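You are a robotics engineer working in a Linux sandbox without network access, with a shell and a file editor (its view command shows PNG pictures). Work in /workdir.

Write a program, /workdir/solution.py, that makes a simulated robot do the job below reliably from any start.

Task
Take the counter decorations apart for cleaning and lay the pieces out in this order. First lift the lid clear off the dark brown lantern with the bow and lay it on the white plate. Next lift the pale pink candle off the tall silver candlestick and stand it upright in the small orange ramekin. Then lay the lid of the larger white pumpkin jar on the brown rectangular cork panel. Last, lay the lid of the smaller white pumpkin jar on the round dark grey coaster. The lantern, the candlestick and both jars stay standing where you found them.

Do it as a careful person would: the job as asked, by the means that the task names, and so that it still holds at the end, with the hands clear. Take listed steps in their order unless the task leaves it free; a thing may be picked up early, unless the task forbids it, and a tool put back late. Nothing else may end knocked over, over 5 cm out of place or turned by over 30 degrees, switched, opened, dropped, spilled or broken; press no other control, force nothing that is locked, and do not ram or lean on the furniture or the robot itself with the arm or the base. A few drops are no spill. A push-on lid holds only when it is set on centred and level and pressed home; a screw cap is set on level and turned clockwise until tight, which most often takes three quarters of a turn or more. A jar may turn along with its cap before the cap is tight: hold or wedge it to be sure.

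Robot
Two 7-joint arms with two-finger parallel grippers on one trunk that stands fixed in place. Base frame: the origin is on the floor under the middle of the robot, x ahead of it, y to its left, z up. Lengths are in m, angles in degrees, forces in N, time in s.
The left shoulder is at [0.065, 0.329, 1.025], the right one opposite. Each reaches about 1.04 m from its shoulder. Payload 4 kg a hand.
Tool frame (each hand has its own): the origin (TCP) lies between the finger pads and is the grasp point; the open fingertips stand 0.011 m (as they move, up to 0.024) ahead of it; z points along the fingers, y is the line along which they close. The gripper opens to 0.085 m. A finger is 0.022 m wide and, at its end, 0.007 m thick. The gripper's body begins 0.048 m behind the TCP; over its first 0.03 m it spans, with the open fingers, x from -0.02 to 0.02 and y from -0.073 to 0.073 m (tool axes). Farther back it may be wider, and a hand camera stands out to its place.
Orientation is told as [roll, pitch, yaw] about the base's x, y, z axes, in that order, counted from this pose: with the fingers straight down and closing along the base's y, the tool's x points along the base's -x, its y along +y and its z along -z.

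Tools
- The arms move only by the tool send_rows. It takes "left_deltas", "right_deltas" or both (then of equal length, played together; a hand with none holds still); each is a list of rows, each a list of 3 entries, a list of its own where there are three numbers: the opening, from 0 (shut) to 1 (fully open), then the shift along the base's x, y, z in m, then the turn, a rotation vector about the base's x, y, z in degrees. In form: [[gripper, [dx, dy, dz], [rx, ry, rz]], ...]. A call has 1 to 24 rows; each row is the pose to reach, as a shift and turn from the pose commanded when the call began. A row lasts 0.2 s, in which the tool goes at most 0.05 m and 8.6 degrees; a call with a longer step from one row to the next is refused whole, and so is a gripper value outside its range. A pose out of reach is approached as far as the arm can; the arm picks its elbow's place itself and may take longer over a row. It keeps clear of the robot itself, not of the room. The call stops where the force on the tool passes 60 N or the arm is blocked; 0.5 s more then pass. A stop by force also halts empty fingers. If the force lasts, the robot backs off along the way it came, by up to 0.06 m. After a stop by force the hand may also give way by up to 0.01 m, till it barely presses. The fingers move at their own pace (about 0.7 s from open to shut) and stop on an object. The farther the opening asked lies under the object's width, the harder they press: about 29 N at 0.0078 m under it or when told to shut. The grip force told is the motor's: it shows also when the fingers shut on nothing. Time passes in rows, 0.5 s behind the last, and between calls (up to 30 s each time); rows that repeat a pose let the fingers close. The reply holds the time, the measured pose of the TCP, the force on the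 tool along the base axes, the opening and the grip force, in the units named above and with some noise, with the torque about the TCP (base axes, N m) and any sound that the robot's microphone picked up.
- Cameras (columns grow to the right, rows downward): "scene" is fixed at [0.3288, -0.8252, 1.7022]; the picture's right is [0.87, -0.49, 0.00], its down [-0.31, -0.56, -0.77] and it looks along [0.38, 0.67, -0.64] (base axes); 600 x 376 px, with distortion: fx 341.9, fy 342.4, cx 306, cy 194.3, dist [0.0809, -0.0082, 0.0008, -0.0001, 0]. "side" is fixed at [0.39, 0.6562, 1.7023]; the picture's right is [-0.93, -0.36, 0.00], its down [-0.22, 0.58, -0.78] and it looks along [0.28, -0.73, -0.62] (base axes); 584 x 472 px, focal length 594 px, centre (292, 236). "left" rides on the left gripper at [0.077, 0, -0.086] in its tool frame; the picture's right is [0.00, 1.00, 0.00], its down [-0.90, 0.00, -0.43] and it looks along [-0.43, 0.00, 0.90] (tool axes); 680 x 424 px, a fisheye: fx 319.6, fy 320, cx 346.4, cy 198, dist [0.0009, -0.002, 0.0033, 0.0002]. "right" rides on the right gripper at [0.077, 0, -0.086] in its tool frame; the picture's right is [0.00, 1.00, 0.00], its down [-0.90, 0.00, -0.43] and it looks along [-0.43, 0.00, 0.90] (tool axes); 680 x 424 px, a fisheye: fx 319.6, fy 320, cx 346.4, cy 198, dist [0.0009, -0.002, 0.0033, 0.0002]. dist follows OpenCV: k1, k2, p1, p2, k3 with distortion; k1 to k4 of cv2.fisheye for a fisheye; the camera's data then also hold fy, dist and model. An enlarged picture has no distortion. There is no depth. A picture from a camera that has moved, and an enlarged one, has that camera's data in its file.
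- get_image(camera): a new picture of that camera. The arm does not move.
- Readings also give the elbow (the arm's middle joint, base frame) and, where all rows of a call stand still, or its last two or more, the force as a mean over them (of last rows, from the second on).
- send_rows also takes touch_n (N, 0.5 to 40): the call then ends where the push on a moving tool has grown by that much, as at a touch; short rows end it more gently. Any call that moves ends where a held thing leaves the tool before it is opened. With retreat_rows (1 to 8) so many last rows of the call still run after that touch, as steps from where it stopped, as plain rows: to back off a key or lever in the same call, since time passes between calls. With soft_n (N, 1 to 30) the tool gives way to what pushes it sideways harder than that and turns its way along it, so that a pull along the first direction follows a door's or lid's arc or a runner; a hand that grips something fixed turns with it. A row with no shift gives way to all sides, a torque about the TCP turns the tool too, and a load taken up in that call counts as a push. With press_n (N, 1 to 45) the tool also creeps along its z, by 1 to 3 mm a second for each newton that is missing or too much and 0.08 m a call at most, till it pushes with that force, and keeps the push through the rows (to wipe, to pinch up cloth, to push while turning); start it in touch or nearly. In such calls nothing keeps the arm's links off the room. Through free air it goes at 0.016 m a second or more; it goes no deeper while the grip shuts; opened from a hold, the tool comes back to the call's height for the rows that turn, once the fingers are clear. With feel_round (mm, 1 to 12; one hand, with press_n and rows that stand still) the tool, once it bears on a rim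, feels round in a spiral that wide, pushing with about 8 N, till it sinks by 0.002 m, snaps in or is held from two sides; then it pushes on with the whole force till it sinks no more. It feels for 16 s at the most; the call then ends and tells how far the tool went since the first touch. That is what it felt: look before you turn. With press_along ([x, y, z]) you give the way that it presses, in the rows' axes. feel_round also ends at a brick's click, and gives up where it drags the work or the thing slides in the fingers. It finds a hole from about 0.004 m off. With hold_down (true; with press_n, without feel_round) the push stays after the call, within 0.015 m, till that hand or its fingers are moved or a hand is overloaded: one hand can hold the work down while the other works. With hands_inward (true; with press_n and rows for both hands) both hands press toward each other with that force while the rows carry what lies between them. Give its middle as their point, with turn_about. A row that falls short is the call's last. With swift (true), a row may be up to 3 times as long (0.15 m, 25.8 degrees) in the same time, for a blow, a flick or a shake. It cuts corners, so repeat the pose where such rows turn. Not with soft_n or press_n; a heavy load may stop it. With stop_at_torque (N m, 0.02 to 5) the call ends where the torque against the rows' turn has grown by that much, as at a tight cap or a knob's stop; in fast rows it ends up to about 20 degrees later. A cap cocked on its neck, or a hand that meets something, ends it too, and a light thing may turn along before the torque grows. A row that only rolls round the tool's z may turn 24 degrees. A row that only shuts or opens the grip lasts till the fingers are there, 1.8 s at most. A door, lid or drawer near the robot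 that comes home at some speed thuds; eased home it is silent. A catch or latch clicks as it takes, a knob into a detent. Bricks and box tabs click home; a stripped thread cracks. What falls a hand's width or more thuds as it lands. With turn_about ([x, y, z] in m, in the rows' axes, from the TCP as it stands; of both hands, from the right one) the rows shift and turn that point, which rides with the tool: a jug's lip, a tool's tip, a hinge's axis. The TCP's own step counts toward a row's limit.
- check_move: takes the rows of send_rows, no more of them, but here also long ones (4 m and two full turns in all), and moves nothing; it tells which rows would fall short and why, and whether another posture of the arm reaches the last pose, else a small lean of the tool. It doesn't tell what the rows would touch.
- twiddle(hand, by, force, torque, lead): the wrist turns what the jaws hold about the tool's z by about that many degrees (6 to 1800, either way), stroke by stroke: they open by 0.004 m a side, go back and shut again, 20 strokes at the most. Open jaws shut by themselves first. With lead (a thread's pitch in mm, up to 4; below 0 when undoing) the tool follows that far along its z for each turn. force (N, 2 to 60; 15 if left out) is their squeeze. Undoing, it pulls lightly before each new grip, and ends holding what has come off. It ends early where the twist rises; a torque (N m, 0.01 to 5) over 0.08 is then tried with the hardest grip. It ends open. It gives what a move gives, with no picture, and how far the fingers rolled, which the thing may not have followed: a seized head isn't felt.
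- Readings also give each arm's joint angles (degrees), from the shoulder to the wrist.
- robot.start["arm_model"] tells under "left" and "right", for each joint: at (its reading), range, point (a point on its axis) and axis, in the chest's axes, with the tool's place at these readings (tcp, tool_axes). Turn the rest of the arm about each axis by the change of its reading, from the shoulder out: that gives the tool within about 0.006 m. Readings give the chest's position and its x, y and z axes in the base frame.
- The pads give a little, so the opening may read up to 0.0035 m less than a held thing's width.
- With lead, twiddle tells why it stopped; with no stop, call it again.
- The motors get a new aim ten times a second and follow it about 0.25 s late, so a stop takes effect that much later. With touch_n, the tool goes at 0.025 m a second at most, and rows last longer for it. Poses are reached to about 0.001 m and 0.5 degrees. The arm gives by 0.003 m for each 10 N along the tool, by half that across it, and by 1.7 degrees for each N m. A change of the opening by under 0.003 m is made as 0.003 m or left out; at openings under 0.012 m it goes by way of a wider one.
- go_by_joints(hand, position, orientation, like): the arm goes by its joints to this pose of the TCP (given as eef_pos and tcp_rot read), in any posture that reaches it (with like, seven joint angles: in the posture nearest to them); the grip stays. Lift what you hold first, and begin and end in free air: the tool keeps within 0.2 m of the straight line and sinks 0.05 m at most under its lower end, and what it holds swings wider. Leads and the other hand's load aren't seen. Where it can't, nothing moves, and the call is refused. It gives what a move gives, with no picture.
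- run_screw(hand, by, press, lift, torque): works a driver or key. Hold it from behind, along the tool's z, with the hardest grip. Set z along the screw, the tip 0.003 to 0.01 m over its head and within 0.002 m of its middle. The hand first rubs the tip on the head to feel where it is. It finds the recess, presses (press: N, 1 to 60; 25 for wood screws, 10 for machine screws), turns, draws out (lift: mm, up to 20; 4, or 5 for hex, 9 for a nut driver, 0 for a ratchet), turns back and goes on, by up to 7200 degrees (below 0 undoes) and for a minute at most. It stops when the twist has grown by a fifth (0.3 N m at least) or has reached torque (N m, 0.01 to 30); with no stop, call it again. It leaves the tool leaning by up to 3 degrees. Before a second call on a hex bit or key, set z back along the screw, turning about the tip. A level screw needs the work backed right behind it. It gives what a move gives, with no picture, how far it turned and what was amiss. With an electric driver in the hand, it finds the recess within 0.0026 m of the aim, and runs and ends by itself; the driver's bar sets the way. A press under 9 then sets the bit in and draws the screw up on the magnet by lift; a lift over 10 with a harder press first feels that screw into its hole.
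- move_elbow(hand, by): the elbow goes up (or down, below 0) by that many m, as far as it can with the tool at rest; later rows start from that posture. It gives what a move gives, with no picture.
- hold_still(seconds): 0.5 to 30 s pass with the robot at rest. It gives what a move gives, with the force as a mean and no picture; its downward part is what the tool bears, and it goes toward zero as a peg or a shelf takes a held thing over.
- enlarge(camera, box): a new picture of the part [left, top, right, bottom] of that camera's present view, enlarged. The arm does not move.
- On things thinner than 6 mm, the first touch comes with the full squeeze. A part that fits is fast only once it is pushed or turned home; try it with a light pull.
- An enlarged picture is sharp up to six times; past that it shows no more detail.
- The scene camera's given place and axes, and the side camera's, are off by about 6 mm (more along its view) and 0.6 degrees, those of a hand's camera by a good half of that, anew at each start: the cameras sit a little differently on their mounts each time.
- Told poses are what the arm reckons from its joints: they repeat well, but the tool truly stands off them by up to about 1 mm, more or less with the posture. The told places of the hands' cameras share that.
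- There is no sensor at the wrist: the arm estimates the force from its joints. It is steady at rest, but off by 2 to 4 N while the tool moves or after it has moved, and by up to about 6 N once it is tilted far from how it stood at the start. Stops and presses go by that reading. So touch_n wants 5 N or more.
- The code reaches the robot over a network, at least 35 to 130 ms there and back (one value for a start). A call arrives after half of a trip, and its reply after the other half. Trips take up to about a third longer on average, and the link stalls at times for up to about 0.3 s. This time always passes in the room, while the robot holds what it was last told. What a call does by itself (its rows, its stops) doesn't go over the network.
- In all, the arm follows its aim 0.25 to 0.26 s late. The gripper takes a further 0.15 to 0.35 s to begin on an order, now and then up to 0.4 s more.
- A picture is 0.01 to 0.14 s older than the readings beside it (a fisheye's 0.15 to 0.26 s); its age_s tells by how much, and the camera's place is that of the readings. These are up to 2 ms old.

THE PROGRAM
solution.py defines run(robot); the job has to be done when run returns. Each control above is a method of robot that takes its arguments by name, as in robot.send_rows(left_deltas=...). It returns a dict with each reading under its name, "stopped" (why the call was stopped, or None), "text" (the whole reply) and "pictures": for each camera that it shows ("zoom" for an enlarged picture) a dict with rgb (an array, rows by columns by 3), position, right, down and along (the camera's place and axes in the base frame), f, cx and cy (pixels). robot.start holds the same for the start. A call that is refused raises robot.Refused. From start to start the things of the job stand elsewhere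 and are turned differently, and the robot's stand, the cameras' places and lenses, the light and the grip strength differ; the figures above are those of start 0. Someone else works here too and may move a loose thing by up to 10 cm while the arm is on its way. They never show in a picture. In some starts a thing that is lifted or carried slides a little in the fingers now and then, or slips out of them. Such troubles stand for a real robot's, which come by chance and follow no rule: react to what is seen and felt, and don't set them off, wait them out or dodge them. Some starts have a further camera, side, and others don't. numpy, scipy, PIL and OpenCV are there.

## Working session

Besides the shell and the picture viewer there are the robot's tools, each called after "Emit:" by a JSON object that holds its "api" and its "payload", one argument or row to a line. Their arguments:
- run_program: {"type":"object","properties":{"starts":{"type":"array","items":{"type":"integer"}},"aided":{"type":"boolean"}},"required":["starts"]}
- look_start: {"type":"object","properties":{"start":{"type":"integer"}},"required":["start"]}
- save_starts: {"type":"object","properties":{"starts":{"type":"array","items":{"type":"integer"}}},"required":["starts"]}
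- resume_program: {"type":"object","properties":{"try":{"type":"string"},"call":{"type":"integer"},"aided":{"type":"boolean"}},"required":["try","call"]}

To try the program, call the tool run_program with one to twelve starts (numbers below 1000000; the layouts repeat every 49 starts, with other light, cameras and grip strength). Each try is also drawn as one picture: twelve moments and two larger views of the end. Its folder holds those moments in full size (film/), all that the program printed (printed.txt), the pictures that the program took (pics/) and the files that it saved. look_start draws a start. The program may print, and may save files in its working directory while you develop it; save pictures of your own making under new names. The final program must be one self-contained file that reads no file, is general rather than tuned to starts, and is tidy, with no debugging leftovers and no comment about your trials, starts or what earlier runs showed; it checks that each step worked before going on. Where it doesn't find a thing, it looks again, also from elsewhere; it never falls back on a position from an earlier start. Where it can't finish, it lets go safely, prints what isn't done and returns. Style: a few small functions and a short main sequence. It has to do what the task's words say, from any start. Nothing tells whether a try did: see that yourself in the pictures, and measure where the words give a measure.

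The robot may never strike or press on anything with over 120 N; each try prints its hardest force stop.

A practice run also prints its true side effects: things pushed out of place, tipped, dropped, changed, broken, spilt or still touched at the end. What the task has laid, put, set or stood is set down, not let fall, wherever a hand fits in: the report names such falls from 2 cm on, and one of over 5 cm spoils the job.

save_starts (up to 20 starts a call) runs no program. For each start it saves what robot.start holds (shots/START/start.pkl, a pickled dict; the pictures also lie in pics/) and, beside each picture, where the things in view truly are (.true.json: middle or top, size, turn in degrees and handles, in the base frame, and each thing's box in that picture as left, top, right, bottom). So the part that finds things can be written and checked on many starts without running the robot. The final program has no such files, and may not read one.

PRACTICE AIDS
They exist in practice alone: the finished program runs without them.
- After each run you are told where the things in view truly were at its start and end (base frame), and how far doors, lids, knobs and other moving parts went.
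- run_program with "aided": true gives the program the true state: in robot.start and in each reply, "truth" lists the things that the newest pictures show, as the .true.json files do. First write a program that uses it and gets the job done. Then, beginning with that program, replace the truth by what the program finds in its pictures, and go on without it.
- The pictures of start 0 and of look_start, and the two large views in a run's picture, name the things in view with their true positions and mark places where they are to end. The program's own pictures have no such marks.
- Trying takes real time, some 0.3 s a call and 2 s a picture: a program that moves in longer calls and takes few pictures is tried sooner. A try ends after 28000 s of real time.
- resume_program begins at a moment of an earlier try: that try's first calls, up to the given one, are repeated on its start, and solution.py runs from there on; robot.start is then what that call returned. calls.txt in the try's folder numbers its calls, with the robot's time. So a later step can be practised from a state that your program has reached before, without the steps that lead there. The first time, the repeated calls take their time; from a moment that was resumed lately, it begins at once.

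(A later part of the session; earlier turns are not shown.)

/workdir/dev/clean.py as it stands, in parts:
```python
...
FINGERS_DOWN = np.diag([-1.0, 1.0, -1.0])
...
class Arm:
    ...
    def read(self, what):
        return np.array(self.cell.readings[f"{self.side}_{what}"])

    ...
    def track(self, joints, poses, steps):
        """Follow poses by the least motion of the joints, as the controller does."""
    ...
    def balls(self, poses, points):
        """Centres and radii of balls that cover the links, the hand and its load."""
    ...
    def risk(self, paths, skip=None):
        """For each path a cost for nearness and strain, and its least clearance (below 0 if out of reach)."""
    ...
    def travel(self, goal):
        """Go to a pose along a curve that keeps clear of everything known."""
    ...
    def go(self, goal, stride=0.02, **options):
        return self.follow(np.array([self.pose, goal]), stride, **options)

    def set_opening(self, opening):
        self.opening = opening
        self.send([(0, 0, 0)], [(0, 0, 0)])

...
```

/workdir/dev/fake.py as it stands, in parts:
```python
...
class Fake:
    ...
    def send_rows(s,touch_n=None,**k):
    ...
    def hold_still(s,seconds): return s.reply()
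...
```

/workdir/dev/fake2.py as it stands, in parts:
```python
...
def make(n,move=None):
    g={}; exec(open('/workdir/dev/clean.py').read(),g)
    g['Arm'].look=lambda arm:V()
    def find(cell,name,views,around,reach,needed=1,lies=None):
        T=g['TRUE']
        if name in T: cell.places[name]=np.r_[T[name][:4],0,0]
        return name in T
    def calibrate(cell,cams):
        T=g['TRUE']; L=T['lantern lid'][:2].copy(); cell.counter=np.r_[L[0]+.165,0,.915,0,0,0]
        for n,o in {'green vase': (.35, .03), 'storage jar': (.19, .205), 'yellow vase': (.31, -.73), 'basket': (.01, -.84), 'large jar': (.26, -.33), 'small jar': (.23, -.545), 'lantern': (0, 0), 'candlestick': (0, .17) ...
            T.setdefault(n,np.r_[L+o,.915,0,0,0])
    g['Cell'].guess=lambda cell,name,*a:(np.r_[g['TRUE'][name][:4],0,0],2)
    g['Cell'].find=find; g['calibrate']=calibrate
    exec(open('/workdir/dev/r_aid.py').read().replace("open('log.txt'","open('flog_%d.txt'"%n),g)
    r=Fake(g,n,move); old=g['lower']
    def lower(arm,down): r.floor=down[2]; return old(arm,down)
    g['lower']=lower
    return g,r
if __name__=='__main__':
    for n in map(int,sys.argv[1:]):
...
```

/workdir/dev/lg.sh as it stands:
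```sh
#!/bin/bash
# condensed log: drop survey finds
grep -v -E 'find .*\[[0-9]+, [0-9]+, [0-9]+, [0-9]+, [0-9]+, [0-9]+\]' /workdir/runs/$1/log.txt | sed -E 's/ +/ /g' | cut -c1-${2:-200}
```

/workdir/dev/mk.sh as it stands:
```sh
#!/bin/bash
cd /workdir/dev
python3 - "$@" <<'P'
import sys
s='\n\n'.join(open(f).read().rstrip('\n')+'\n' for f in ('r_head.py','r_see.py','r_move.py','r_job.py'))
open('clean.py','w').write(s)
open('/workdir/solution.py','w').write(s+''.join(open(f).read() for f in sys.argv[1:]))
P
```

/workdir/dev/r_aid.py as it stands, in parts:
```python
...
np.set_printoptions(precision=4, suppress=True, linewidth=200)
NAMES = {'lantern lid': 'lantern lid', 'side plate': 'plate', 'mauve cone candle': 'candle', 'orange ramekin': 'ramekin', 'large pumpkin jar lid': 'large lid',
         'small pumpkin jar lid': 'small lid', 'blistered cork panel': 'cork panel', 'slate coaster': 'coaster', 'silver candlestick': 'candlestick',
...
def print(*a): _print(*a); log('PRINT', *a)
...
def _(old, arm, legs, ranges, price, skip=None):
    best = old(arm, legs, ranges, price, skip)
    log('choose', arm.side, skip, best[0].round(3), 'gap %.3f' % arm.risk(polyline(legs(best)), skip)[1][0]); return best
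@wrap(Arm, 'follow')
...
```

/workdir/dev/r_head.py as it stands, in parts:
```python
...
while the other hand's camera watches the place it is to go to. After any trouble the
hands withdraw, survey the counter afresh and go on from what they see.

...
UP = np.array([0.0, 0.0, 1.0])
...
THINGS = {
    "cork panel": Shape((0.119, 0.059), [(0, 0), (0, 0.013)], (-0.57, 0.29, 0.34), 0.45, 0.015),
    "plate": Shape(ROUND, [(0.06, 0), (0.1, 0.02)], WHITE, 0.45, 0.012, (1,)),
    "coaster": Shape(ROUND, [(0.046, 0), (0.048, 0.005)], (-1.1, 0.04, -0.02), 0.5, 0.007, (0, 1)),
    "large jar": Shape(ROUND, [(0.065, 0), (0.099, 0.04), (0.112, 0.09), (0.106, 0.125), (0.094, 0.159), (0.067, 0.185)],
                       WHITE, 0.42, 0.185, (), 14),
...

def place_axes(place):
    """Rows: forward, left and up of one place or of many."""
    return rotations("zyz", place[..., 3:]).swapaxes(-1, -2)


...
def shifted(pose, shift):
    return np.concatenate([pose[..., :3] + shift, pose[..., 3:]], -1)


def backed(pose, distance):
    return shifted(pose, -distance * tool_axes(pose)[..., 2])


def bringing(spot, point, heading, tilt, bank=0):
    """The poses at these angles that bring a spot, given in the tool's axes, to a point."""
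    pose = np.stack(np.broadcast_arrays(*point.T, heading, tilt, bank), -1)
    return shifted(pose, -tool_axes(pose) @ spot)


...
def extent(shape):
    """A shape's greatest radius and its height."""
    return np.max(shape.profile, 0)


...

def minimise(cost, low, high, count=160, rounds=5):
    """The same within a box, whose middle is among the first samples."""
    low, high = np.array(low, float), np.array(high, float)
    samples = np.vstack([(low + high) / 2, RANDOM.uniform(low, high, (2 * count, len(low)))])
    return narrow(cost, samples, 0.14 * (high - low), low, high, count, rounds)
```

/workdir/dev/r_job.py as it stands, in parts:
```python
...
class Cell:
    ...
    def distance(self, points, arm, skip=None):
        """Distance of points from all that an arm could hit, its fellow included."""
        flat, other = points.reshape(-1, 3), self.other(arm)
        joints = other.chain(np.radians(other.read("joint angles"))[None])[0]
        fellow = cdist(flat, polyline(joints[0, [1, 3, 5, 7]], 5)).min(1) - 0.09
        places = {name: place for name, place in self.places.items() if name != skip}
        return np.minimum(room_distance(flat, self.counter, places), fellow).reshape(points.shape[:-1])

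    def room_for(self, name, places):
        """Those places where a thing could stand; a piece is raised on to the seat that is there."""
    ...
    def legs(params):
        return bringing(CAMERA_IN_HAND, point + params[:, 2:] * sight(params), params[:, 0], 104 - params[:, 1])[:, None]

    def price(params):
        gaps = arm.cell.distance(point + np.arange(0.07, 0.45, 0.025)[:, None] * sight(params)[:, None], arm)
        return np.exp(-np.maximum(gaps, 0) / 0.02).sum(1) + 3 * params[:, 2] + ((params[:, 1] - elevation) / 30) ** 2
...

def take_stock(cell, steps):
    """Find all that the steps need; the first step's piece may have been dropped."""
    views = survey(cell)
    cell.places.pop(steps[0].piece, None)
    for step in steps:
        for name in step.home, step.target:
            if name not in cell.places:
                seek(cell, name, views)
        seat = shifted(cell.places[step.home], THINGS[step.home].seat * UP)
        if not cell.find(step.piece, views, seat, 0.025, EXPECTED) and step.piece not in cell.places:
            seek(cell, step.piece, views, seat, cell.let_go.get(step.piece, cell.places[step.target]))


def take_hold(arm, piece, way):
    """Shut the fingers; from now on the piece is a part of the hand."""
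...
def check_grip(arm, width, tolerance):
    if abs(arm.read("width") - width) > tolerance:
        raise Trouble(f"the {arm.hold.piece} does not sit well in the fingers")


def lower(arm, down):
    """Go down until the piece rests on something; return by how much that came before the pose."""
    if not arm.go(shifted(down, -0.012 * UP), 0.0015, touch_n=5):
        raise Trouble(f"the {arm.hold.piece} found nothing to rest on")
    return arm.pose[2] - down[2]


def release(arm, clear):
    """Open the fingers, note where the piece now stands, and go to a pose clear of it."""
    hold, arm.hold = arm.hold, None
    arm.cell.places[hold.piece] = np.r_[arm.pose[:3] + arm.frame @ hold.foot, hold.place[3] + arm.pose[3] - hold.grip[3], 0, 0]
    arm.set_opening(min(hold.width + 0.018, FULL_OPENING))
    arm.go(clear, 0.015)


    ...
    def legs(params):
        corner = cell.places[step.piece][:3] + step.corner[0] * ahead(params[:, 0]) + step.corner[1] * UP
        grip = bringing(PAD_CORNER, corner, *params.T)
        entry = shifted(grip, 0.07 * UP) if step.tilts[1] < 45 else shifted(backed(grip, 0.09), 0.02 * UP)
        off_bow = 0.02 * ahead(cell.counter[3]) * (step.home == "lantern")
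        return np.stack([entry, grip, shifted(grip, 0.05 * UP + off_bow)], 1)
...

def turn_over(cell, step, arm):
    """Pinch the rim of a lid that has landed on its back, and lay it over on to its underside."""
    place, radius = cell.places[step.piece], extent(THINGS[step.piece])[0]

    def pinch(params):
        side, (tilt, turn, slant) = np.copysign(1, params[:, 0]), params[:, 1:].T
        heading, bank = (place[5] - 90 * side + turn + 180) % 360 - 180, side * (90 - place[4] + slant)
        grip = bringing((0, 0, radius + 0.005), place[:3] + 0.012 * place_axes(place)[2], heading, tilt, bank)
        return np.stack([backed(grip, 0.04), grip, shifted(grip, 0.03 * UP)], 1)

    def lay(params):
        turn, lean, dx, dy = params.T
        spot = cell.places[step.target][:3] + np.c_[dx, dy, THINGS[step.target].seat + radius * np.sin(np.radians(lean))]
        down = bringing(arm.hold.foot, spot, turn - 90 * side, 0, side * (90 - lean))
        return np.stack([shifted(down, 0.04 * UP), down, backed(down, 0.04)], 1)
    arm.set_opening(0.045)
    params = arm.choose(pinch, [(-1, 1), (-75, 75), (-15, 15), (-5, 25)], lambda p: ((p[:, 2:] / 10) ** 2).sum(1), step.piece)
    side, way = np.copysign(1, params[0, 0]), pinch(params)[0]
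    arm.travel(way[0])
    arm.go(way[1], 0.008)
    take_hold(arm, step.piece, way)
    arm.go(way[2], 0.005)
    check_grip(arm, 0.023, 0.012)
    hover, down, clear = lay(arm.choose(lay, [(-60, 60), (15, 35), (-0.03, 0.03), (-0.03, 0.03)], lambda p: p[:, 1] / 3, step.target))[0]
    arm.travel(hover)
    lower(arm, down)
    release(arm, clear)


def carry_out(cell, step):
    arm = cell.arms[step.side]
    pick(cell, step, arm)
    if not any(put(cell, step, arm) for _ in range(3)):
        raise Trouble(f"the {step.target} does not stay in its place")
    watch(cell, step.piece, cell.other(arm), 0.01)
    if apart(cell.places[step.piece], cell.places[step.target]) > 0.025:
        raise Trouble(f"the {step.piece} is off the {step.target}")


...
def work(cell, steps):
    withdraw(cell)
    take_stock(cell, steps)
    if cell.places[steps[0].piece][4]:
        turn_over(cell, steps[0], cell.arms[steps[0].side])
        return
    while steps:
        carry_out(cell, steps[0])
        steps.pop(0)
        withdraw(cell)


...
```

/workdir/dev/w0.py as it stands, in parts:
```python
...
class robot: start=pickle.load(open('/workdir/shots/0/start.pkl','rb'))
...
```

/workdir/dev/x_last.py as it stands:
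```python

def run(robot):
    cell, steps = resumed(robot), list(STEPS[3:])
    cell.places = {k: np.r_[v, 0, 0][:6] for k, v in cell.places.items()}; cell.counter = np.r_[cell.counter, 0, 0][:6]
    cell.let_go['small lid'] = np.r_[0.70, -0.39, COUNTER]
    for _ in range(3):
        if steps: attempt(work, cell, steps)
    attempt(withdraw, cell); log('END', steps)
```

View /workdir/runs/037_start27/film.png

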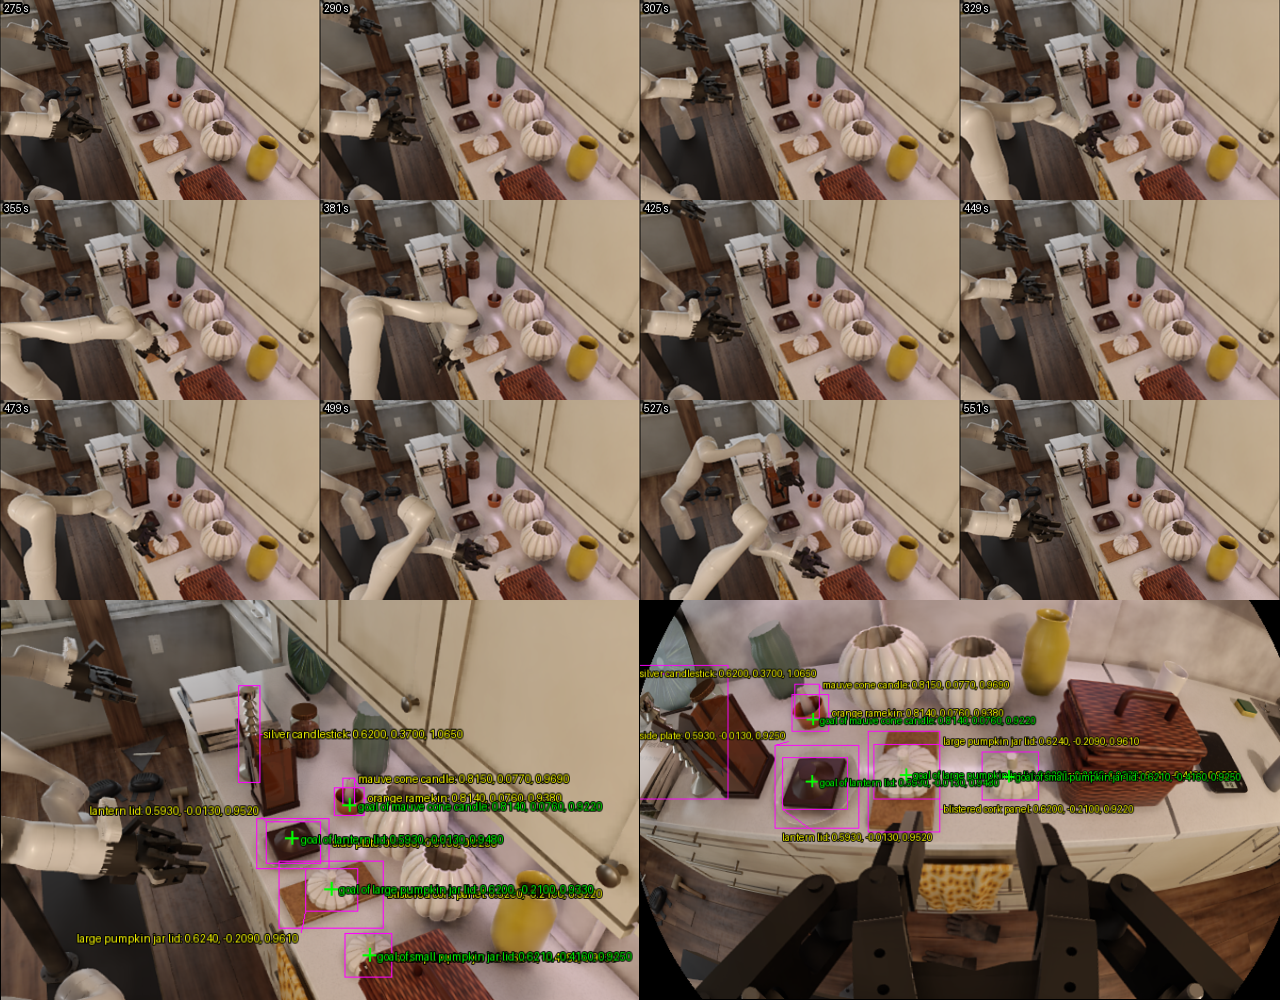

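```bash
cd /workdir/dev && python3 mkres.py 034_start30 19 x_last.py; sed -n '146,151p' ../runs/025_start53/calls.txt
```

```text
146 321.6 s send_rows
147 322.5 s go_by_joints
148 324.1 s hold_still
149 329.8 s send_rows
150 333.2 s go_by_joints
151 334.0 s send_rows
```

Emit:
{"api": "resume_program", "payload": {
  "try": "034_start30",
  "call": 108,
  "aided": true
}}

```text
start 30: the program ran to its end; ended at 634 s after 150 calls; force stops 0; side effects: none; picture: runs/038_start30/film.png
truly, at the start (base frame, m): lantern lid middle [0.62, 0.2, 1.154], turned -90.0 degrees; side plate middle [0.6, -0.02, 0.925], turned -90.0 degrees; mauve cone candle middle [0.62, 0.37, 1.265], turned -90.0 degrees; orange ramekin middle [0.812, 0.266, 0.938], turned -1.0 degrees; large pumpkin jar lid middle [0.88, -0.13, 1.131], turned -90.0 degrees; blistered cork panel middle [0.62, -0.21, 0.922], turned 0.0 degrees; small pumpkin jar lid middle [0.85, -0.345, 1.111], turned -90.0 degrees; slate coaster middle [0.673, -0.42, 0.918], turned -25.0 degrees; silver candlestick middle [0.62, 0.37, 1.065], turned -90.0 degrees; brown candle lantern middle [0.612, 0.2, 1.057], turned -90.0 degrees; sewing basket lid middle [0.629, -0.64, 1.094], turned to -0.0 degrees (shut 0.0, open 100.0); home catalogue middle [0.618, 0.643, 0.991], turned -96.0 degrees; home catalogue middle [0.619, 0.624, 0.952], turned -86.0 degrees; home catalogue middle [0.63, 0.633, 0.979], turned -90.0 degrees; home catalogue middle [0.632, 0.626, 0.967], turned -89.0 degrees; wicker sewing basket middle [0.63, -0.64, 0.997], turned -90.0 degrees
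truly, at the end (base frame, m): lantern lid middle [0.601, -0.019, 0.952], turned -89.0 degrees; side plate middle [0.6, -0.02, 0.925], turned -90.0 degrees; mauve cone candle middle [0.814, 0.264, 0.969], turned -67.0 degrees; orange ramekin middle [0.812, 0.266, 0.938], turned -1.0 degrees; large pumpkin jar lid middle [0.625, -0.208, 0.961], turned -114.0 degrees; blistered cork panel middle [0.62, -0.21, 0.922], turned 0.0 degrees; small pumpkin jar lid middle [0.682, -0.465, 0.943], turned -52.0 degrees; slate coaster middle [0.669, -0.419, 0.918], turned -24.0 degrees; silver candlestick middle [0.62, 0.37, 1.065], turned -90.0 degrees
truly, parts that move: sewing basket lid turns from 0 (shut) to 100 (open) degrees: -0 at the start, -0 to -0 on the way, -0 at the end; baking cabinet top drawer slides from 0 (shut) to 420 (open) mm: 0 at the start, 0 to 0 on the way, 0 at the end; china cupboard right door turns from 0 (shut) to 100 (open) degrees: 0 at the start, 0 to 0 on the way, 0 at the end
Trouble: there is no room for the right hand.
Trouble: there is no room for the right hand.
Trouble: there is no room for the right hand.
```

```bash
cd /workdir/dev && ./lg.sh 038_start30 170 | grep -v 'travel.* 0.3 ' | head -50; python3 mkres.py 025_start53 27 x_last.py
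```

```text
 27 17 choose left None [-15. 69.671 0.28 ] gap 0.036
 27 17 travel left [ 0.474 0.507 1.093 -15. 34.329 0. ] gap 0.036
 30 18 choose left None [43.667 53.221 0.28 ] gap 0.046
 30 19 travel left [ 0.474 0.375 1.055 43.667 50.779 0. ] gap 0.036
 33 20 find small lid [7, 8] reach 0.22 NO q 0.12 err [-157.4 1154.8 46. ]
 33 36 choose left None [11.413 75. 0.28 ] gap 0.062
 33 36 travel left [ 0.562 0.535 1.119 11.413 29. 0. ] gap 0.031
 36 37 choose left None [24.456 61.19 0.28 ] gap 0.035
 36 37 travel left [ 0.537 0.499 1.091 24.456 42.81 0. ] gap 0.035
 39 40 lie [ 0.6572 0.5765 0.969 -5.7869 113.7733 306.6028]
 39 40 find small lid [9, 10] reach 0.02 NO q 0.16 err [ -44.8 1032.5 100. ]
 41 40 choose right None [-15. 50.098 0.28 ] gap 0.074
 41 40 travel right [ 0.701 -0.305 1.212 -15. 53.902 0. ] gap 0.074
 44 41 choose right None [15. 49.905 0.28 ] gap 0.075
 44 41 travel right [ 0.701 -0.386 1.211 15. 54.095 0. ] gap 0.074
 47 43 find small lid [11, 12] reach 0.22 NO q 0.16 err [-15.3 -7.2 53. ]
 47 59 choose right None [-45. 72.566 0.28 ] gap 0.086
 47 59 travel right [ 0.61 -0.382 1.118 -45. 31.434 0. ] gap 0.075
 50 60 choose right None [-45. 40.8 0.28] gap 0.065
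 50 60 travel right [ 0.564 -0.336 1.039 -45. 63.2 0. ] gap 0.065
 53 63 lie [ 0.6819 -0.4565 0.9667 -5.2495 139.1039 1.2967]
 53 63 find small lid [13, 14] reach 0.02 ok q 0.51 err [-20.1 -0.5 97.7]
 56 65 choose right small lid [ 0.046 62.581 15. 20.594] gap 0.012
 56 67 travel right [ 0.686 -0.364 0.998 -73.703 62.581 -28.51 ] gap 0.018
 59 67 MOVED send_rows small lid [ 0.702 -0.456 0.869 -28. 139. 0.943] -> [ 0.692 -0.463 0.877 -40. 127. 0.953] L [ 0.2998 0.33 1.3003 0.0461 59.9006 0.2006] R [ 0.6879 -
 60 67 HOLD small lid [-0.0013 -0.0054 0.0705] tilt 126.0 w 0.0176 0.0181 tcp [ 0.6872 -0.4006 1.0115 -73.3775 62.2366 -28.2696]
 60 68 PRINT Trouble: there is no room for the right hand.
 65 68 stopped stopped in row 7 (right hand): the force on the tool changed by as much as was a
 65 68 touch True dz 3.3 w 0.0176
 66 68 MOVED send_rows small lid [ 0.693 -0.463 0.875 -42. 127. 0.954] -> [ 0.692 -0.459 0.868 -40. 139. 0.943] L [ 0.3003 0.3301 1.2998 0.0532 60.1006 -0.1994] R [ 0.687
 91 85 choose right None [-51.813 55.438 0.28 ] gap 0.105
 91 85 travel right [ 0.48 -0.328 1.061 -51.813 48.562 0. ] gap 0.105
 94 85 choose right None [15. 55.15 0.28] gap 0.084
 94 86 travel right [ 0.429 -0.48 1.06 15. 48.85 0. ] gap 0.082
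 97 88 find small lid [21, 22] reach 0.22 NO q 0.25 err [-13.4 0.6 54. ]
 97 99 choose right None [-45. 72.717 0.28 ] gap 0.087
 97 100 travel right [ 0.597 -0.383 1.121 -45. 31.283 0. ] gap 0.044
100 100 choose right None [-45. 40.676 0.28 ] gap 0.070
100 100 travel right [ 0.55 -0.336 1.042 -45. 63.324 0. ] gap 0.070
103 103 lie [ 0.6719 -0.4565 0.9671 -19.801 139.5073 -4.7329]
103 103 find small lid [23, 24] reach 0.02 ok q 0.55 err [-20.1 2.5 99.1]
106 105 choose right small lid [ 0.899 62.986 15. 25. ] gap 0.013
106 107 travel right [ 0.682 -0.365 1. -79.733 62.986 -24.507] gap 0.019
109 107 MOVED send_rows small lid [ 0.692 -0.459 0.868 -40. 139. 0.943] -> [ 0.681 -0.468 0.878 -53. 124. 0.956] L [ 0.3007 0.3288 1.2999 0.0608 60.4003 0.1482] R [ 0.681
110 107 HOLD small lid [ 0.0043 -0.0033 0.0726] tilt 122.0 w 0.0164 0.0172 tcp [ 0.6815 -0.4009 1.013 -79.4633 62.9953 -23.9724]
110 108 PRINT Trouble: there is no room for the right hand.
115 108 stopped stopped in row 9 (right hand): the force on the tool changed by as much as was a
115 108 touch True dz 1.8 w 0.0164
116 108 MOVED send_rows small lid [ 0.685 -0.468 0.877 -53. 123. 0.957] -> [ 0.682 -0.465 0.867 -52. 138. 0.943] L [ 0.3003 0.3296 1.3 0.141 59.7003 -0.1514] R [ 0.6818 -
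141 125 choose right None [-28.953 53.179 0.328] gap 0.039
```

```bash
cd /workdir/dev && sed -n '1p;160,174p' ../runs/037_start27/calls.txt; wc -l ../runs/037_start27/calls.txt; cat > x_putback.py <<'E'

def run(robot):
    z = robot.send_rows(right_deltas=[[0, [0, 0, -0.0015 * k], [0, 0, 0]] for k in range(1, 25)], touch_n=5)
    robot.send_rows(right_deltas=[[0.45, [0, 0, 0], [0, 0, 0]]])
    R = Rotation.from_euler('xyz', z['right_tcp_rot'], degrees=True).as_matrix() @ FINGERS_DOWN
    robot.send_rows(right_deltas=[[0.45, (-0.01 * k * R[:, 2]).tolist(), [0, 0, 0]] for k in range(1, 6)])
    robot.hold_still(seconds=2)
E
./mk.sh x_putback.py
```

```text
1 7.1 s go_by_joints
160 385.2 s send_rows
161 386.9 s send_rows
162 388.3 s send_rows
163 390.1 s send_rows
164 395.9 s send_rows
165 399.3 s send_rows
166 403.5 s send_rows
167 405.6 s send_rows
168 406.8 s send_rows
169 408.1 s send_rows
170 409.0 s send_rows
171 409.9 s go_by_joints
172 415.9 s send_rows
173 419.7 s send_rows
174 422.2 s go_by_joints
231 ../runs/037_start27/calls.txt
```

Emit:
{"api": "resume_program", "payload": {
  "try": "037_start27",
  "call": 163
}}

```text
start 27: the program ran to its end; ended at 401 s after 4 calls; force stops 0; side effects: pumpkin jar lid was dropped, not set down; picture: runs/039_start27/film.png
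truly, at the start (base frame, m): lantern lid middle [0.62, 0.2, 1.154], turned -90.0 degrees; side plate middle [0.593, -0.013, 0.925], turned 13.0 degrees; mauve cone candle middle [0.62, 0.37, 1.265], turned -90.0 degrees; orange ramekin middle [0.814, 0.076, 0.938], turned -124.0 degrees; large pumpkin jar lid middle [0.88, -0.13, 1.131], turned -90.0 degrees; blistered cork panel middle [0.62, -0.21, 0.922], turned 0.0 degrees; small pumpkin jar lid middle [0.85, -0.345, 1.111], turned -90.0 degrees; slate coaster middle [0.622, -0.415, 0.918], turned 131.0 degrees; silver candlestick middle [0.62, 0.37, 1.065], turned -90.0 degrees; brown candle lantern middle [0.612, 0.2, 1.057], turned -90.0 degrees; sewing basket lid middle [0.629, -0.64, 1.094], turned to -0.0 degrees (shut 0.0, open 100.0); home catalogue middle [0.618, 0.643, 0.991], turned -96.0 degrees; home catalogue middle [0.619, 0.624, 0.952], turned -86.0 degrees; home catalogue middle [0.63, 0.633, 0.979], turned -90.0 degrees; home catalogue middle [0.632, 0.626, 0.967], turned -89.0 degrees; wicker sewing basket middle [0.63, -0.64, 0.997], turned -90.0 degrees
truly, at the end (base frame, m): lantern lid middle [0.593, -0.013, 0.952], turned -91.0 degrees; side plate middle [0.593, -0.013, 0.925], turned 13.0 degrees; mauve cone candle middle [0.815, 0.077, 0.969], turned -119.0 degrees; orange ramekin middle [0.814, 0.076, 0.938], turned -124.0 degrees; large pumpkin jar lid middle [0.624, -0.209, 0.961], turned -105.0 degrees; blistered cork panel middle [0.62, -0.21, 0.922], turned 0.0 degrees; small pumpkin jar lid middle [0.618, -0.38, 0.946], turned -80.0 degrees; slate coaster middle [0.622, -0.416, 0.918], turned 131.0 degrees; wicker sewing basket middle [0.63, -0.64, 0.997], turned -90.0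 degrees; sewing basket lid middle [0.629, -0.64, 1.094], turned to -0.0 degrees (shut 0.0, open 100.0); baking cabinet top drawer middle [0.721, -0.322, 0.773], slid to 0.0 (shut 0.0, open 0.42); small pumpkin jar middle [0.85, -0.345, 0.998], turned -90.0 degrees; gold tea towel middle [0.467, -0.319, 0.617], its own corners [[0.462, -0.216, 0.407], [0.458, -0.417, 0.397], [0.485, -0.43, 0.443], [0.474, -0.227, 0.438]], 5% lying open; yellow vase middle [0.93, -0.53, 1.025], turned -90.0 degrees; silver candlestick middle [0.62, 0.37, 1.065], turned -90.0 degrees
truly, parts that move: sewing basket lid turns from 0 (shut) to 100 (open) degrees: -0 at the start, -0 to -0 on the way, -0 at the end; baking cabinet top drawer slides from 0 (shut) to 420 (open) mm: 0 at the start, 0 to 0 on the way, 0 at the end
```

```bash
cd /workdir/dev && ./mk.sh r_aid.py && cat > fake5.py <<'E'
import fake4x
E
cat > fake3.py <<'E'
from fake2 import *
def trial(n,seed,piece,at=None,debug=False):
    g,r=make(n); rng=np.random.default_rng(seed); cell=g['Cell'](r); steps=list(g['STEPS'])
    g['withdraw'](cell); g['take_stock'](cell,steps); P=cell.places; TH=g['THINGS']
    k=2 if piece=='large lid' else 3
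    for st in steps[:k]: P[st.piece]=P[st.target]+(0,0,TH[st.target].seat,0,0,0)
    st=steps[k]; P.pop(piece)
    while at is None:
        p=np.r_[P[st.target][:2]+rng.normal(0,0.05,2)+(.015,0),.915,0,0,0]; p=cell.room_for(piece,p[None])
        if not len(p): continue
        p=p[0]+(0,0,.052,0,0,rng.uniform(0,360)); p[4]=rng.uniform(125,139)
        rim=p[:3]+TH[piece].profile[1][0]*g['ahead'](np.arange(0,360,30))@g['place_axes'](p)+0.01*g['place_axes'](p)[2]
        if g['room_distance'](rim[rim[:,2]>.945],cell.counter,P).min()>0.002: at=p
    P[piece]=p=np.array(at)
    t=[t for t in r.T.values() if g['NAMES'].get(t['name'])==piece][0]; t['centre']=p[:3].copy()
    A=g['Arm']; ch=A.choose
    def choose(arm,legs,ranges,price,skip=None):
        try: return ch(arm,legs,ranges,price,skip)
        except g['Trouble']:
            best=g['minimise'](lambda p:arm.risk(g['polyline'](legs(p)),skip)[0]+price(p),*zip(*ranges))[None]
            path=g['polyline'](legs(best)); print('   best',best,'from',arm.pose,arm.read('joint angles').round(),'to',path[0,0],arm.risk(path,skip))
            j=np.radians(arm.read('joint angles'))[None]
            for q in list(g['arc'](arm.pose,path[:,:1],np.zeros((2,6)),6).transpose(1,0,2)[1:])+list(path.transpose(1,0,2)[::2]):
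                j,pts,m=arm.track(j,q,2); c,rad=arm.balls(q,pts); gp=(cell.distance(c,arm,skip)-rad)[0]; print('     ',np.degrees(j[0]).round(),m,gp.argmin(),c[0,gp.argmin()],gp.min().round(3))
            raise
    if debug: A.choose=choose
    try: g['turn_over'](cell,st,cell.arms['right']); g['withdraw'](cell); res='ok'
    except g['Trouble'] as e: res=str(e)
    L=[' '.join(l.split()[2:]) for l in open('flog_%d.txt'%n)]
    print(n,piece,p.round(2)[[0,1,4,5]],res,'|',' | '.join(l.replace('choose right','').replace(piece,'').replace(st.target,'') for l in L if 'choose' in l),flush=True)
if __name__=='__main__':
    np.set_printoptions(suppress=True,precision=3,linewidth=200)
    if sys.argv[1]=='30': trial(30,0,'small lid',[0.682,-0.4565,0.967,0,139,1.],True)
    else:
      for s in eval(sys.argv[1]): trial(s%20,s,'small lid' if s%3 else 'large lid',None,len(sys.argv)>2)
E
ls ../shots | tr '\n' ' '; python3 fake3.py 30
```

```text
0 1 10 11 12 13 14 15 16 17 18 19 2 20 21 22 23 24 25 26 27 28 29 3 30 31 32 33 34 35 4 5 6 7 8 9    best [[-5.2912 35.      0.0094  0.03  ]] from [  0.6866  -0.4007   1.0126 -74.      63.151  -26.304 ] [ 16.  57.  -8.  54.  68.  98. -89.] to [  0.6424  -0.383    1.0357 -95.2912   0.      55.    ] (array([11.9173]), array([-0.0045]))
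      [ 12.  52. -12.  54.  60.  95. -98.] [0.0002] 43 [ 0.6904 -0.502   0.9847] 0.011
      [   6.   45.  -16.   61.   53.   87. -109.] [0.0002] 47 [ 0.6548 -0.4308  0.9247] 0.006
      [  -1.   35.  -20.   74.   48.   72. -119.] [0.0001] 46 [ 0.6705 -0.4281  0.919 ] -0.0
      [  -9.   26.  -23.   89.   46.   51. -128.] [0.0002] 46 [ 0.6871 -0.4052  0.922 ] 0.003
      [ -15.   19.  -21.  104.   51.   25. -138.] [0.0012] 46 [ 0.7042 -0.385   0.9347] 0.016
      [   2.   12.   10.  118.   69.   -5. -159.] [0.023] 45 [ 0.7237 -0.3885  0.9545] 0.035
      [  22.   15.   34.  120.   46.  -13. -140.] [0.003] 45 [ 0.7237 -0.3885  0.9545] 0.035
      [  25.   19.   38.  122.   42.  -18. -136.] [0.] 45 [ 0.7237 -0.3885  0.9345] 0.015
      [  26.   22.   41.  124.   38.  -23. -134.] [0.] 45 [ 0.7237 -0.3885  0.9145] -0.005
      [  28.   19.   42.  126.   38.  -21. -133.] [0.] 45 [ 0.7074 -0.3869  0.926 ] 0.007
      [  30.   15.   43.  128.   38.  -18. -131.] [0.] 45 [ 0.6911 -0.3854  0.9374] 0.018
30 small lid [  0.68  -0.46 139.     1.  ] there is no room for the right hand |   [ 0.489 63.151 15. 22.696] gap 0.012
```

```bash
cd /workdir/dev && python3 - <<'P'
def sub(f,a,b,n=1):
    s=open(f).read(); assert s.count(a)==n,(f,a,s.count(a)); open(f,'w').write(s.replace(a,b))
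J='r_job.py'
s=open(J).read()
a=s.index('def turn_over'); b=s.index('def carry_out')
new='''def pinch_rim(cell, step, arm):
    """Grip and lift a lid that lies on its back; it swings into line with the pads."""
    place = cell.places[step.piece]

    def legs(params):
        side, (tilt, lean, toward) = np.copysign(1, params[:, 0]), params[:, 1:].T
        grip = bringing((0, 0, extent(THINGS[step.piece])[0] + 0.005), place[:3] + 0.012 * place_axes(place)[2],
                        (toward - 90 * side + 180) % 360 - 180, tilt, side * (90 - lean))
        return np.stack([backed(grip, 0.04), grip, shifted(grip, 0.03 * UP)], 1)
    arm.set_opening(0.045)
    ranges = [(-1, 1), (-75, 75), place[4] + (-25, 5), place[5] + (-15, 15)]
    params = arm.choose(legs, ranges, lambda params: (((params[:, 2:] - place[4:]) / 10) ** 2).sum(1), step.piece)
    entry, grip, lifted = way = legs(params)[0]
    arm.travel(entry)
    arm.go(grip, 0.008)
    cell.places[step.piece] = np.r_[place[:4], params[0, 2:]]
    take_hold(arm, step.piece, way)
    arm.go(lifted, 0.005)
    check_grip(arm, 0.02, 0.01)


def lay_over(cell, step, arm):
    """Turn a pinched lid the right way up, stand its far rim on the target and ease it down."""
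    side = -np.sign(arm.hold.grip[5])

    def legs(params):
        turn, lean, dx, dy = params.T
        height = THINGS[step.target].seat + extent(THINGS[step.piece])[0] * np.sin(np.radians(lean))
        down = bringing(arm.hold.foot, cell.places[step.target][:3] + np.c_[dx, dy, height], turn - 90 * side, 0, side * (90 - lean))
        return np.stack([shifted(down, 0.04 * UP), down, backed(down, 0.04)], 1)
    ranges = [(-60, 60), (15, 30), (-0.02, 0.03), (-0.03, 0.03)]
    hover, down, clear = legs(arm.choose(legs, ranges, lambda params: params[:, 1] / 3, step.target))[0]
    arm.travel(hover)
    lower(arm, down)
    release(arm, clear)


'''
s=s[:a]+new+s[b:]
open(J,'w').write(s)
sub(J,'''    if cell.places[steps[0].piece][4]:
        turn_over(cell, steps[0], cell.arms[steps[0].side])
        return
''','''    if cell.places[steps[0].piece][4]:
        pinch_rim(cell, steps[0], cell.arms[steps[0].side])
        lay_over(cell, steps[0], cell.arms[steps[0].side])
        return
''')
sub('fake3.py',"g['turn_over'](cell,st,cell.arms['right']);","g['pinch_rim'](cell,st,cell.arms['right']); g['lay_over'](cell,st,cell.arms['right']);")
sub(J,'place[4] + (-25, 5), place[5] + (-15, 15)]','(place[4] - 25, place[4] + 5), (place[5] - 15, place[5] + 15)]')
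P
./mk.sh r_aid.py; (python3 fake3.py 30; python3 fake3.py '(0,4,5,30,7,27)') > a.txt 2>&1 & python3 fake3.py '(38,10,2,35,37,20)' > b.txt 2>&1; wait; cat a.txt b.txt | cut -c1-200
```

```text
30 small lid [  0.68  -0.46 139.     1.  ] ok |   [ 0.46 63.299 115.329 16. ] gap 0.012 |   [ 6.091 23.061 0.001 0.03 ] gap 0.014
0 large lid [  0.68  -0.29 125.23  14.75] ok |   [ 0.579 43.425 106.984 29.75 ] gap 0.045 |   [36.509 15. -0.02 -0.03 ] gap 0.018
4 small lid [  0.58  -0.41 126.13 351.45] ok |   [ 0.282 23.063 104.652 362.25 ] gap 0.034 |   [28.028 17.079 -0.02 -0.03 ] gap 0.014
5 small lid [  0.7   -0.38 136.82 323.16] ok |   [ -0.163 27.671 113.605 312.994] gap 0.023 |   [15.015 19.524 -0.02 0.03 ] gap 0.014
10 large lid [  0.67  -0.2  133.3   33.22] ok |   [ 0.959 39.206 114.987 48.218] gap 0.029 |   [49.035 15. -0.02 -0.03 ] gap 0.022
7 small lid [  0.65  -0.37 128.15 279.25] ok |   [ 0.188 -67.07 127.905 275.406] gap 0.019 |   [33.332 15.86 -0.02 0.03 ] gap 0.015
7 large lid [  0.75  -0.12 129.53  43.63] ok |   [ 0.638 58.492 117.854 58.572] gap 0.022 |   [54.131 15.262 -0.016 -0.017] gap 0.018
18 small lid [  0.61  -0.38 125.55 335.73] ok |   [ -0.351 14.597 104.398 328.106] gap 0.021 |   [42.049 15. -0.02 -0.027] gap 0.015
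10 small lid [  0.63  -0.42 127.09 298.24] there is no room for the right hand | 
2 small lid [  0.74  -0.37 126.29 293.12] there is no room for the right hand | 
15 small lid [  0.54  -0.34 138.26 336.6 ] ok |   [ 0.818 -73.081 131.483 322.548] gap 0.019 |   [34.046 15.964 -0.02 -0.03 ] gap 0.015
17 small lid [  0.63  -0.37 134.84  24.84] ok |   [ 0.313 34.92 121.888 33.614] gap 0.024 |   [37.987 15. -0.02 -0.03 ] gap 0.015
0 small lid [  0.58  -0.42 132.32  43.82] ok |   [ 0.654 20.478 125.13 46.062] gap 0.021 |   [35.281 15. -0.02 0.022] gap 0.015
```

```bash
cd /workdir/dev && sed -i 's/(place\[4\] - 25, place\[4\] + 5)/(max(place[4] - 25, 100), place[4] + 5)/' r_job.py && python3 mkres.py 034_start30 19 x_last.py
```

```text
(no output)
```

Emit:
{"api": "resume_program", "payload": {
  "try": "034_start30",
  "call": 108,
  "aided": true
}}

```text
start 30: the program ran to its end; ended at 607 s after 129 calls; force stops 0; side effects: none; picture: runs/040_start30/film.png
truly, at the start (base frame, m): lantern lid middle [0.62, 0.2, 1.154], turned -90.0 degrees; side plate middle [0.6, -0.02, 0.925], turned -90.0 degrees; mauve cone candle middle [0.62, 0.37, 1.265], turned -90.0 degrees; orange ramekin middle [0.812, 0.266, 0.938], turned -1.0 degrees; large pumpkin jar lid middle [0.88, -0.13, 1.131], turned -90.0 degrees; blistered cork panel middle [0.62, -0.21, 0.922], turned 0.0 degrees; small pumpkin jar lid middle [0.85, -0.345, 1.111], turned -90.0 degrees; slate coaster middle [0.673, -0.42, 0.918], turned -25.0 degrees; silver candlestick middle [0.62, 0.37, 1.065], turned -90.0 degrees; brown candle lantern middle [0.612, 0.2, 1.057], turned -90.0 degrees; sewing basket lid middle [0.629, -0.64, 1.094], turned to -0.0 degrees (shut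 0.0, open 100.0); home catalogue middle [0.618, 0.643, 0.991], turned -96.0 degrees; home catalogue middle [0.619, 0.624, 0.952], turned -86.0 degrees; home catalogue middle [0.63, 0.633, 0.979], turned -90.0 degrees; home catalogue middle [0.632, 0.626, 0.967], turned -89.0 degrees; wicker sewing basket middle [0.63, -0.64, 0.997], turned -90.0 degrees
truly, at the end (base frame, m): lantern lid middle [0.601, -0.019, 0.952], turned -89.0 degrees; side plate middle [0.6, -0.02, 0.925], turned -90.0 degrees; mauve cone candle middle [0.814, 0.264, 0.969], turned -67.0 degrees; orange ramekin middle [0.812, 0.266, 0.938], turned -1.0 degrees; large pumpkin jar lid middle [0.625, -0.208, 0.961], turned -114.0 degrees; blistered cork panel middle [0.62, -0.21, 0.922], turned 0.0 degrees; small pumpkin jar lid middle [0.671, -0.419, 0.953], turned -110.0 degrees; slate coaster middle [0.67, -0.421, 0.918], turned -25.0 degrees; silver candlestick middle [0.62, 0.37, 1.065], turned -90.0 degrees
truly, parts that move: sewing basket lid turns from 0 (shut) to 100 (open) degrees: -0 at the start, -0 to -0 on the way, -0 at the end; baking cabinet top drawer slides from 0 (shut) to 420 (open) mm: 0 at the start, 0 to 0 on the way, 0 at the end
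```

```bash
cd /workdir/dev && ./lg.sh 040_start30 170 | grep -v -E 'travel|None' | head -50; python3 mkres.py 025_start53 27 x_last.py
```

```text
 33 20 find small lid [7, 8] reach 0.22 NO q 0.12 err [-158.5 1154.9 46. ]
 39 40 lie [ 0.5719 0.5134 0.967 -1.8434 126.5455 276.4361]
 39 40 find small lid [9, 10] reach 0.02 NO q 0.21 err [-130.1 969.4 98. ]
 47 43 find small lid [11, 12] reach 0.22 NO q 0.16 err [-18.3 -1.8 53. ]
 53 65 lie [ 0.6812 -0.4562 0.9675 -4.6798 139.639 361.5392]
 53 65 find small lid [13, 14] reach 0.02 ok q 0.52 err [-20.8 -0.2 98.5]
 56 67 choose right small lid [ 0.197 62.296 119.018 376.539] gap 0.013
 59 69 MOVED send_rows small lid [ 0.702 -0.456 0.869 -28. 139. 0.943] -> [ 0.691 -0.464 0.877 -40. 128. 0.953] L [ 0.3001 0.3295 1.2996 -0.1 59.9 0. ] R [ 0.6864 -0.3996
 60 69 HOLD small lid [-0.0015 -0.0054 0.0711] tilt 127.0 w 0.0168 0.0172 tcp [ 0.6872 -0.4 1.0129 -73.7799 62.1036 -28.8854]
 60 70 choose right coaster [ 5.4 24.001 0.002 0.03 ] gap 0.014
 60 71 carry 7/8 3/10 1/12 1/13 2/13 2/14 2/14 2/13 2/13 2/12 2/10 1/9 0/7
 63 71 HOLD small lid [-0.001 -0.011 0.0714] tilt 38.0 w 0.016 0.0172 tcp [ 0.6275 -0.3915 0.9924 -83.9101 0.7523 66.4982]
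 64 71 HOLD small lid [-0.0019 -0.0146 0.0704] tilt 34.0 w 0.016 0.0172 tcp [ 0.6262 -0.3926 0.9883 -85.0492 -0.4917 65.9992]
 64 71 stopped stopped in row 4 (right hand): the force on the tool changed by as much as was a
 64 71 touch True dz 9.9 w 0.016
 65 71 MOVED send_rows small lid [ 0.696 -0.384 0.91 -78. 34. 0.973] -> [ 0.692 -0.384 0.911 -77. 29. 0.969] L [ 0.3002 0.3295 1.2996 -0.1 59.9 0. ] R [ 0.627 -0.3919 0.9
 66 71 MOVED send_rows small lid [ 0.692 -0.384 0.911 -77. 29. 0.969] -> [ 0.667 -0.381 0.922 -70. 0. 0.953] L [ 0.3001 0.3295 1.2996 -0.1 59.9 0. ] R [ 0.5901 -0.3951 0.
 99 92 find small lid [21, 22] reach 0.22 ok q 0.49 err [0.1 0.6 0. ]
102 93 choose right small lid [19.742 78. ] gap 0.019
105 95 confirm small lid 23 ok q 0.51 err [-0.4 0.8 0. ]
107 95 MOVED send_rows small lid [ 0.667 -0.381 0.922 -70. 0. 0.953] -> [ 0.667 -0.38 0.915 -70. 8. 0.954] L [ 0.3005 0.3299 1.2993 -0.1601 60.1003 -0.1495] R [ 0.6579 -0
108 95 HOLD small lid [-0.0172 0.0005 0.0136] tilt 8.0 w 0.0216 0.0216 tcp [ 0.6577 -0.3838 1.0236 19.9022 78. -0.0208]
108 95 choose right coaster [-24.166 -0.998 -0. 0. ] gap 0.014
108 96 carry 4/6 3/7 3/8 2/9 2/9 1/8 1/7 0/4
112 98 watch coaster [24] share 1.01 err [-0.4 1.4 0. ]
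115 98 stopped stopped in row 8 (right hand): the force on the tool changed by as much as was a
115 98 touch True dz 5.8 w 0.0216
120 99 watch small lid [25] share 1.33 err [0.5 1.5 0. ]
129 103 END []
```

Emit:
{"api": "resume_program", "payload": {
  "try": "025_start53",
  "call": 150,
  "aided": true
}}

```text
start 53: the program ran to its end; ended at 853 s after 194 calls; force stops 0; side effects: none; picture: runs/041_start53/film.png
truly, at the start (base frame, m): lantern lid middle [0.62, 0.15, 1.154], turned -90.0 degrees; side plate middle [0.554, -0.067, 0.925], turned 4.0 degrees; mauve cone candle middle [0.62, 0.32, 1.265], turned -90.0 degrees; orange ramekin middle [0.789, 0.068, 0.938], turned -156.0 degrees; large pumpkin jar lid middle [0.88, -0.18, 1.131], turned -90.0 degrees; blistered cork panel middle [0.62, -0.26, 0.922], turned 0.0 degrees; small pumpkin jar lid middle [0.85, -0.395, 1.111], turned -90.0 degrees; slate coaster middle [0.595, -0.401, 0.918], turned -45.0 degrees; silver candlestick middle [0.62, 0.32, 1.065], turned -90.0 degrees; brown candle lantern middle [0.612, 0.15, 1.057], turned -90.0 degrees; home catalogue middle [0.618, 0.593, 0.991], turned -96.0 degrees; home catalogue middle [0.619, 0.574, 0.952], turned -86.0 degrees; home catalogue middle [0.63, 0.583, 0.979], turned -90.0 degrees; home catalogue middle [0.632, 0.576, 0.967], turned -89.0 degrees; home catalogue middle [0.624, 0.581, 0.937], turned -86.0 degrees; home catalogue middle [0.62, 0.586, 0.923], turned -95.0 degrees
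truly, at the end (base frame, m): lantern lid middle [0.553, -0.066, 0.952], turned -89.0 degrees; side plate middle [0.554, -0.067, 0.925], turned 4.0 degrees; mauve cone candle middle [0.791, 0.067, 0.969], turned -69.0 degrees; orange ramekin middle [0.789, 0.068, 0.938], turned -156.0 degrees; large pumpkin jar lid middle [0.62, -0.26, 0.961], turned -98.0 degrees; blistered cork panel middle [0.62, -0.26, 0.922], turned 0.0 degrees; small pumpkin jar lid middle [0.536, -0.444, 0.951], turned 38.0 degrees; slate coaster middle [0.595, -0.401, 0.918], turned -45.0 degrees; silver candlestick middle [0.62, 0.32, 1.065], turned -90.0 degrees
truly, parts that move: sewing basket lid turns from 0 (shut) to 100 (open) degrees: -0 at the start, -0 to -0 on the way, -0 at the end; baking cabinet top drawer slides from 0 (shut) to 420 (open) mm: 0 at the start, 0 to 0 on the way, 0 at the end; china cupboard right door turns from 0 (shut) to 100 (open) degrees: 0 at the start, 0 to 0 on the way, 0 at the end
Trouble: there is no room for the right hand.
Trouble: there is no room for the right hand.
```

```bash
cd /workdir/dev && ./lg.sh 041_start53 170 | grep -v -E 'travel|None' | head -50
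```

```text
 33 19 find small lid [7, 8] reach 0.22 NO q 0.24 err [-43.4 230.2 65. ]
 39 39 lie [ 0.6576 -0.3206 0.9961 -18.9253 145.1607 127.3542]
 39 39 find small lid [9, 10] reach 0.02 NO q 0.22 err [ 1.6 173.4 131.1]
 47 42 find small lid [11, 12] reach 0.22 NO q 0.15 err [148.9 247.6 235. ]
 53 62 lie [ 1.0059 -0.2723 0.9693 -2.6068 121.9532 179.8671]
 53 62 find small lid [13, 14] reach 0.02 ok q 0.43 err [349.9 221.7 104.3]
 56 66 PRINT Trouble: there is no room for the right hand.
 88 87 find small lid [21, 22] reach 0.22 NO q 0.24 err [-48.8 231.9 65. ]
 94 107 lie [ 0.6135 -0.3453 0.9612 -24.4429 123.3592 271.8002]
 94 107 find small lid [23, 24] reach 0.02 NO q 0.20 err [-42.5 148.7 96.2]
102 111 find small lid [25, 26] reach 0.22 NO q 0.14 err [150.4 246.8 235. ]
108 133 lie [ 0.8747 -0.3036 1.1218 2.074 130.4231 176.8003]
108 133 find small lid [27, 28] reach 0.02 NO q 0.25 err [218.7 190.4 256.8]
116 138 find small lid [29, 30] reach 0.22 NO q 0.22 err [-38.5 223.2 65. ]
122 160 lie [ 0.68 -0.4989 0.9668 3.3512 129.5231 167.441 ]
122 160 find small lid [31, 32] reach 0.02 ok q 0.48 err [ 24. -4.9 101.8]
125 162 choose right small lid [ 0.812 -14.847 129.416 167.316] gap 0.051
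129 162 HOLD small lid [-0.0001 -0.0217 0.0648] tilt 130.0 w 0.0189 0.0192 tcp [ 0.6374 -0.4739 1.0333 77.0215 -14.5333 -39.284 ]
129 163 choose right coaster [31.513 16.841 -0.019 -0.03 ] gap 0.015
129 165 carry 12/8 9/9 6/10 4/10 3/11 4/11 6/11 8/11 9/11 9/11 10/11 10/10 9/10 8/9 6/9 4/8 2/7
130 165 HOLD small lid [-0.0003 -0.0185 0.0661] tilt 84.0 w 0.0185 0.0192 tcp [ 0.5742 -0.3516 1.0937 2.6659 -3.0471 10.086 ]
131 165 HOLD small lid [-0.0003 -0.0144 0.0681] tilt 25.0 w 0.0175 0.0192 tcp [ 0.5291 -0.4586 1.0063 -59.0501 -0.6801 72.8989]
133 165 stopped stopped in row 4 (right hand): the force on the tool changed by as much as was a
133 165 touch True dz 12.0 w 0.0175
134 165 MOVED send_rows small lid [ 0.587 -0.422 0.918 44. 25. 0.974] -> [ 0.583 -0.425 0.919 43. 19. 0.969] L [ 0.3 0.3289 1.3002 -0.2402 60.0003 0.15 ] R [ 0.5289 -0.45
135 165 MOVED send_rows small lid [ 0.583 -0.425 0.919 43. 19. 0.969] -> [ 0.552 -0.442 0.919 45. 17. 0.969] L [ 0.3 0.3289 1.3002 -0.2402 60.0003 0.15 ] R [ 0.496 -0.479
138 166 MOVED send_rows small lid [ 0.553 -0.442 0.919 45. 17. 0.969] -> [ 0.536 -0.444 0.914 38. 5. 0.951] L [ 0.3003 0.3293 1.3003 -0.2402 60.0003 0.15 ] R [ 0.2995 -0.
167 184 find small lid [39, 40] reach 0.22 NO q 0.26 err [4.6 3.9 1. ]
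173 202 lie [ 0.6213 -0.3516 0.9698 0.0778 124.0885 270.437 ]
173 202 find small lid [41, 42] reach 0.02 NO q 0.20 err [85.3 92.4 55.8]
181 205 find small lid [43, 44] reach 0.22 NO q 0.15 err [274.1 200.2 186. ]
187 224 lie [ 1.0034 -0.3526 0.964 -5.8914 127.3389 180.7477]
187 224 find small lid [45, 46] reach 0.02 ok q 0.45 err [467.4 91.4 50. ]
190 226 PRINT Trouble: there is no room for the right hand.
194 226 END [Step(piece='small lid', home='small jar', target='coaster', side='right', tilts=(78, 84), corner=(0.011, 0.036), width=0.022, give=0.004, lean=12, play=0.002
```

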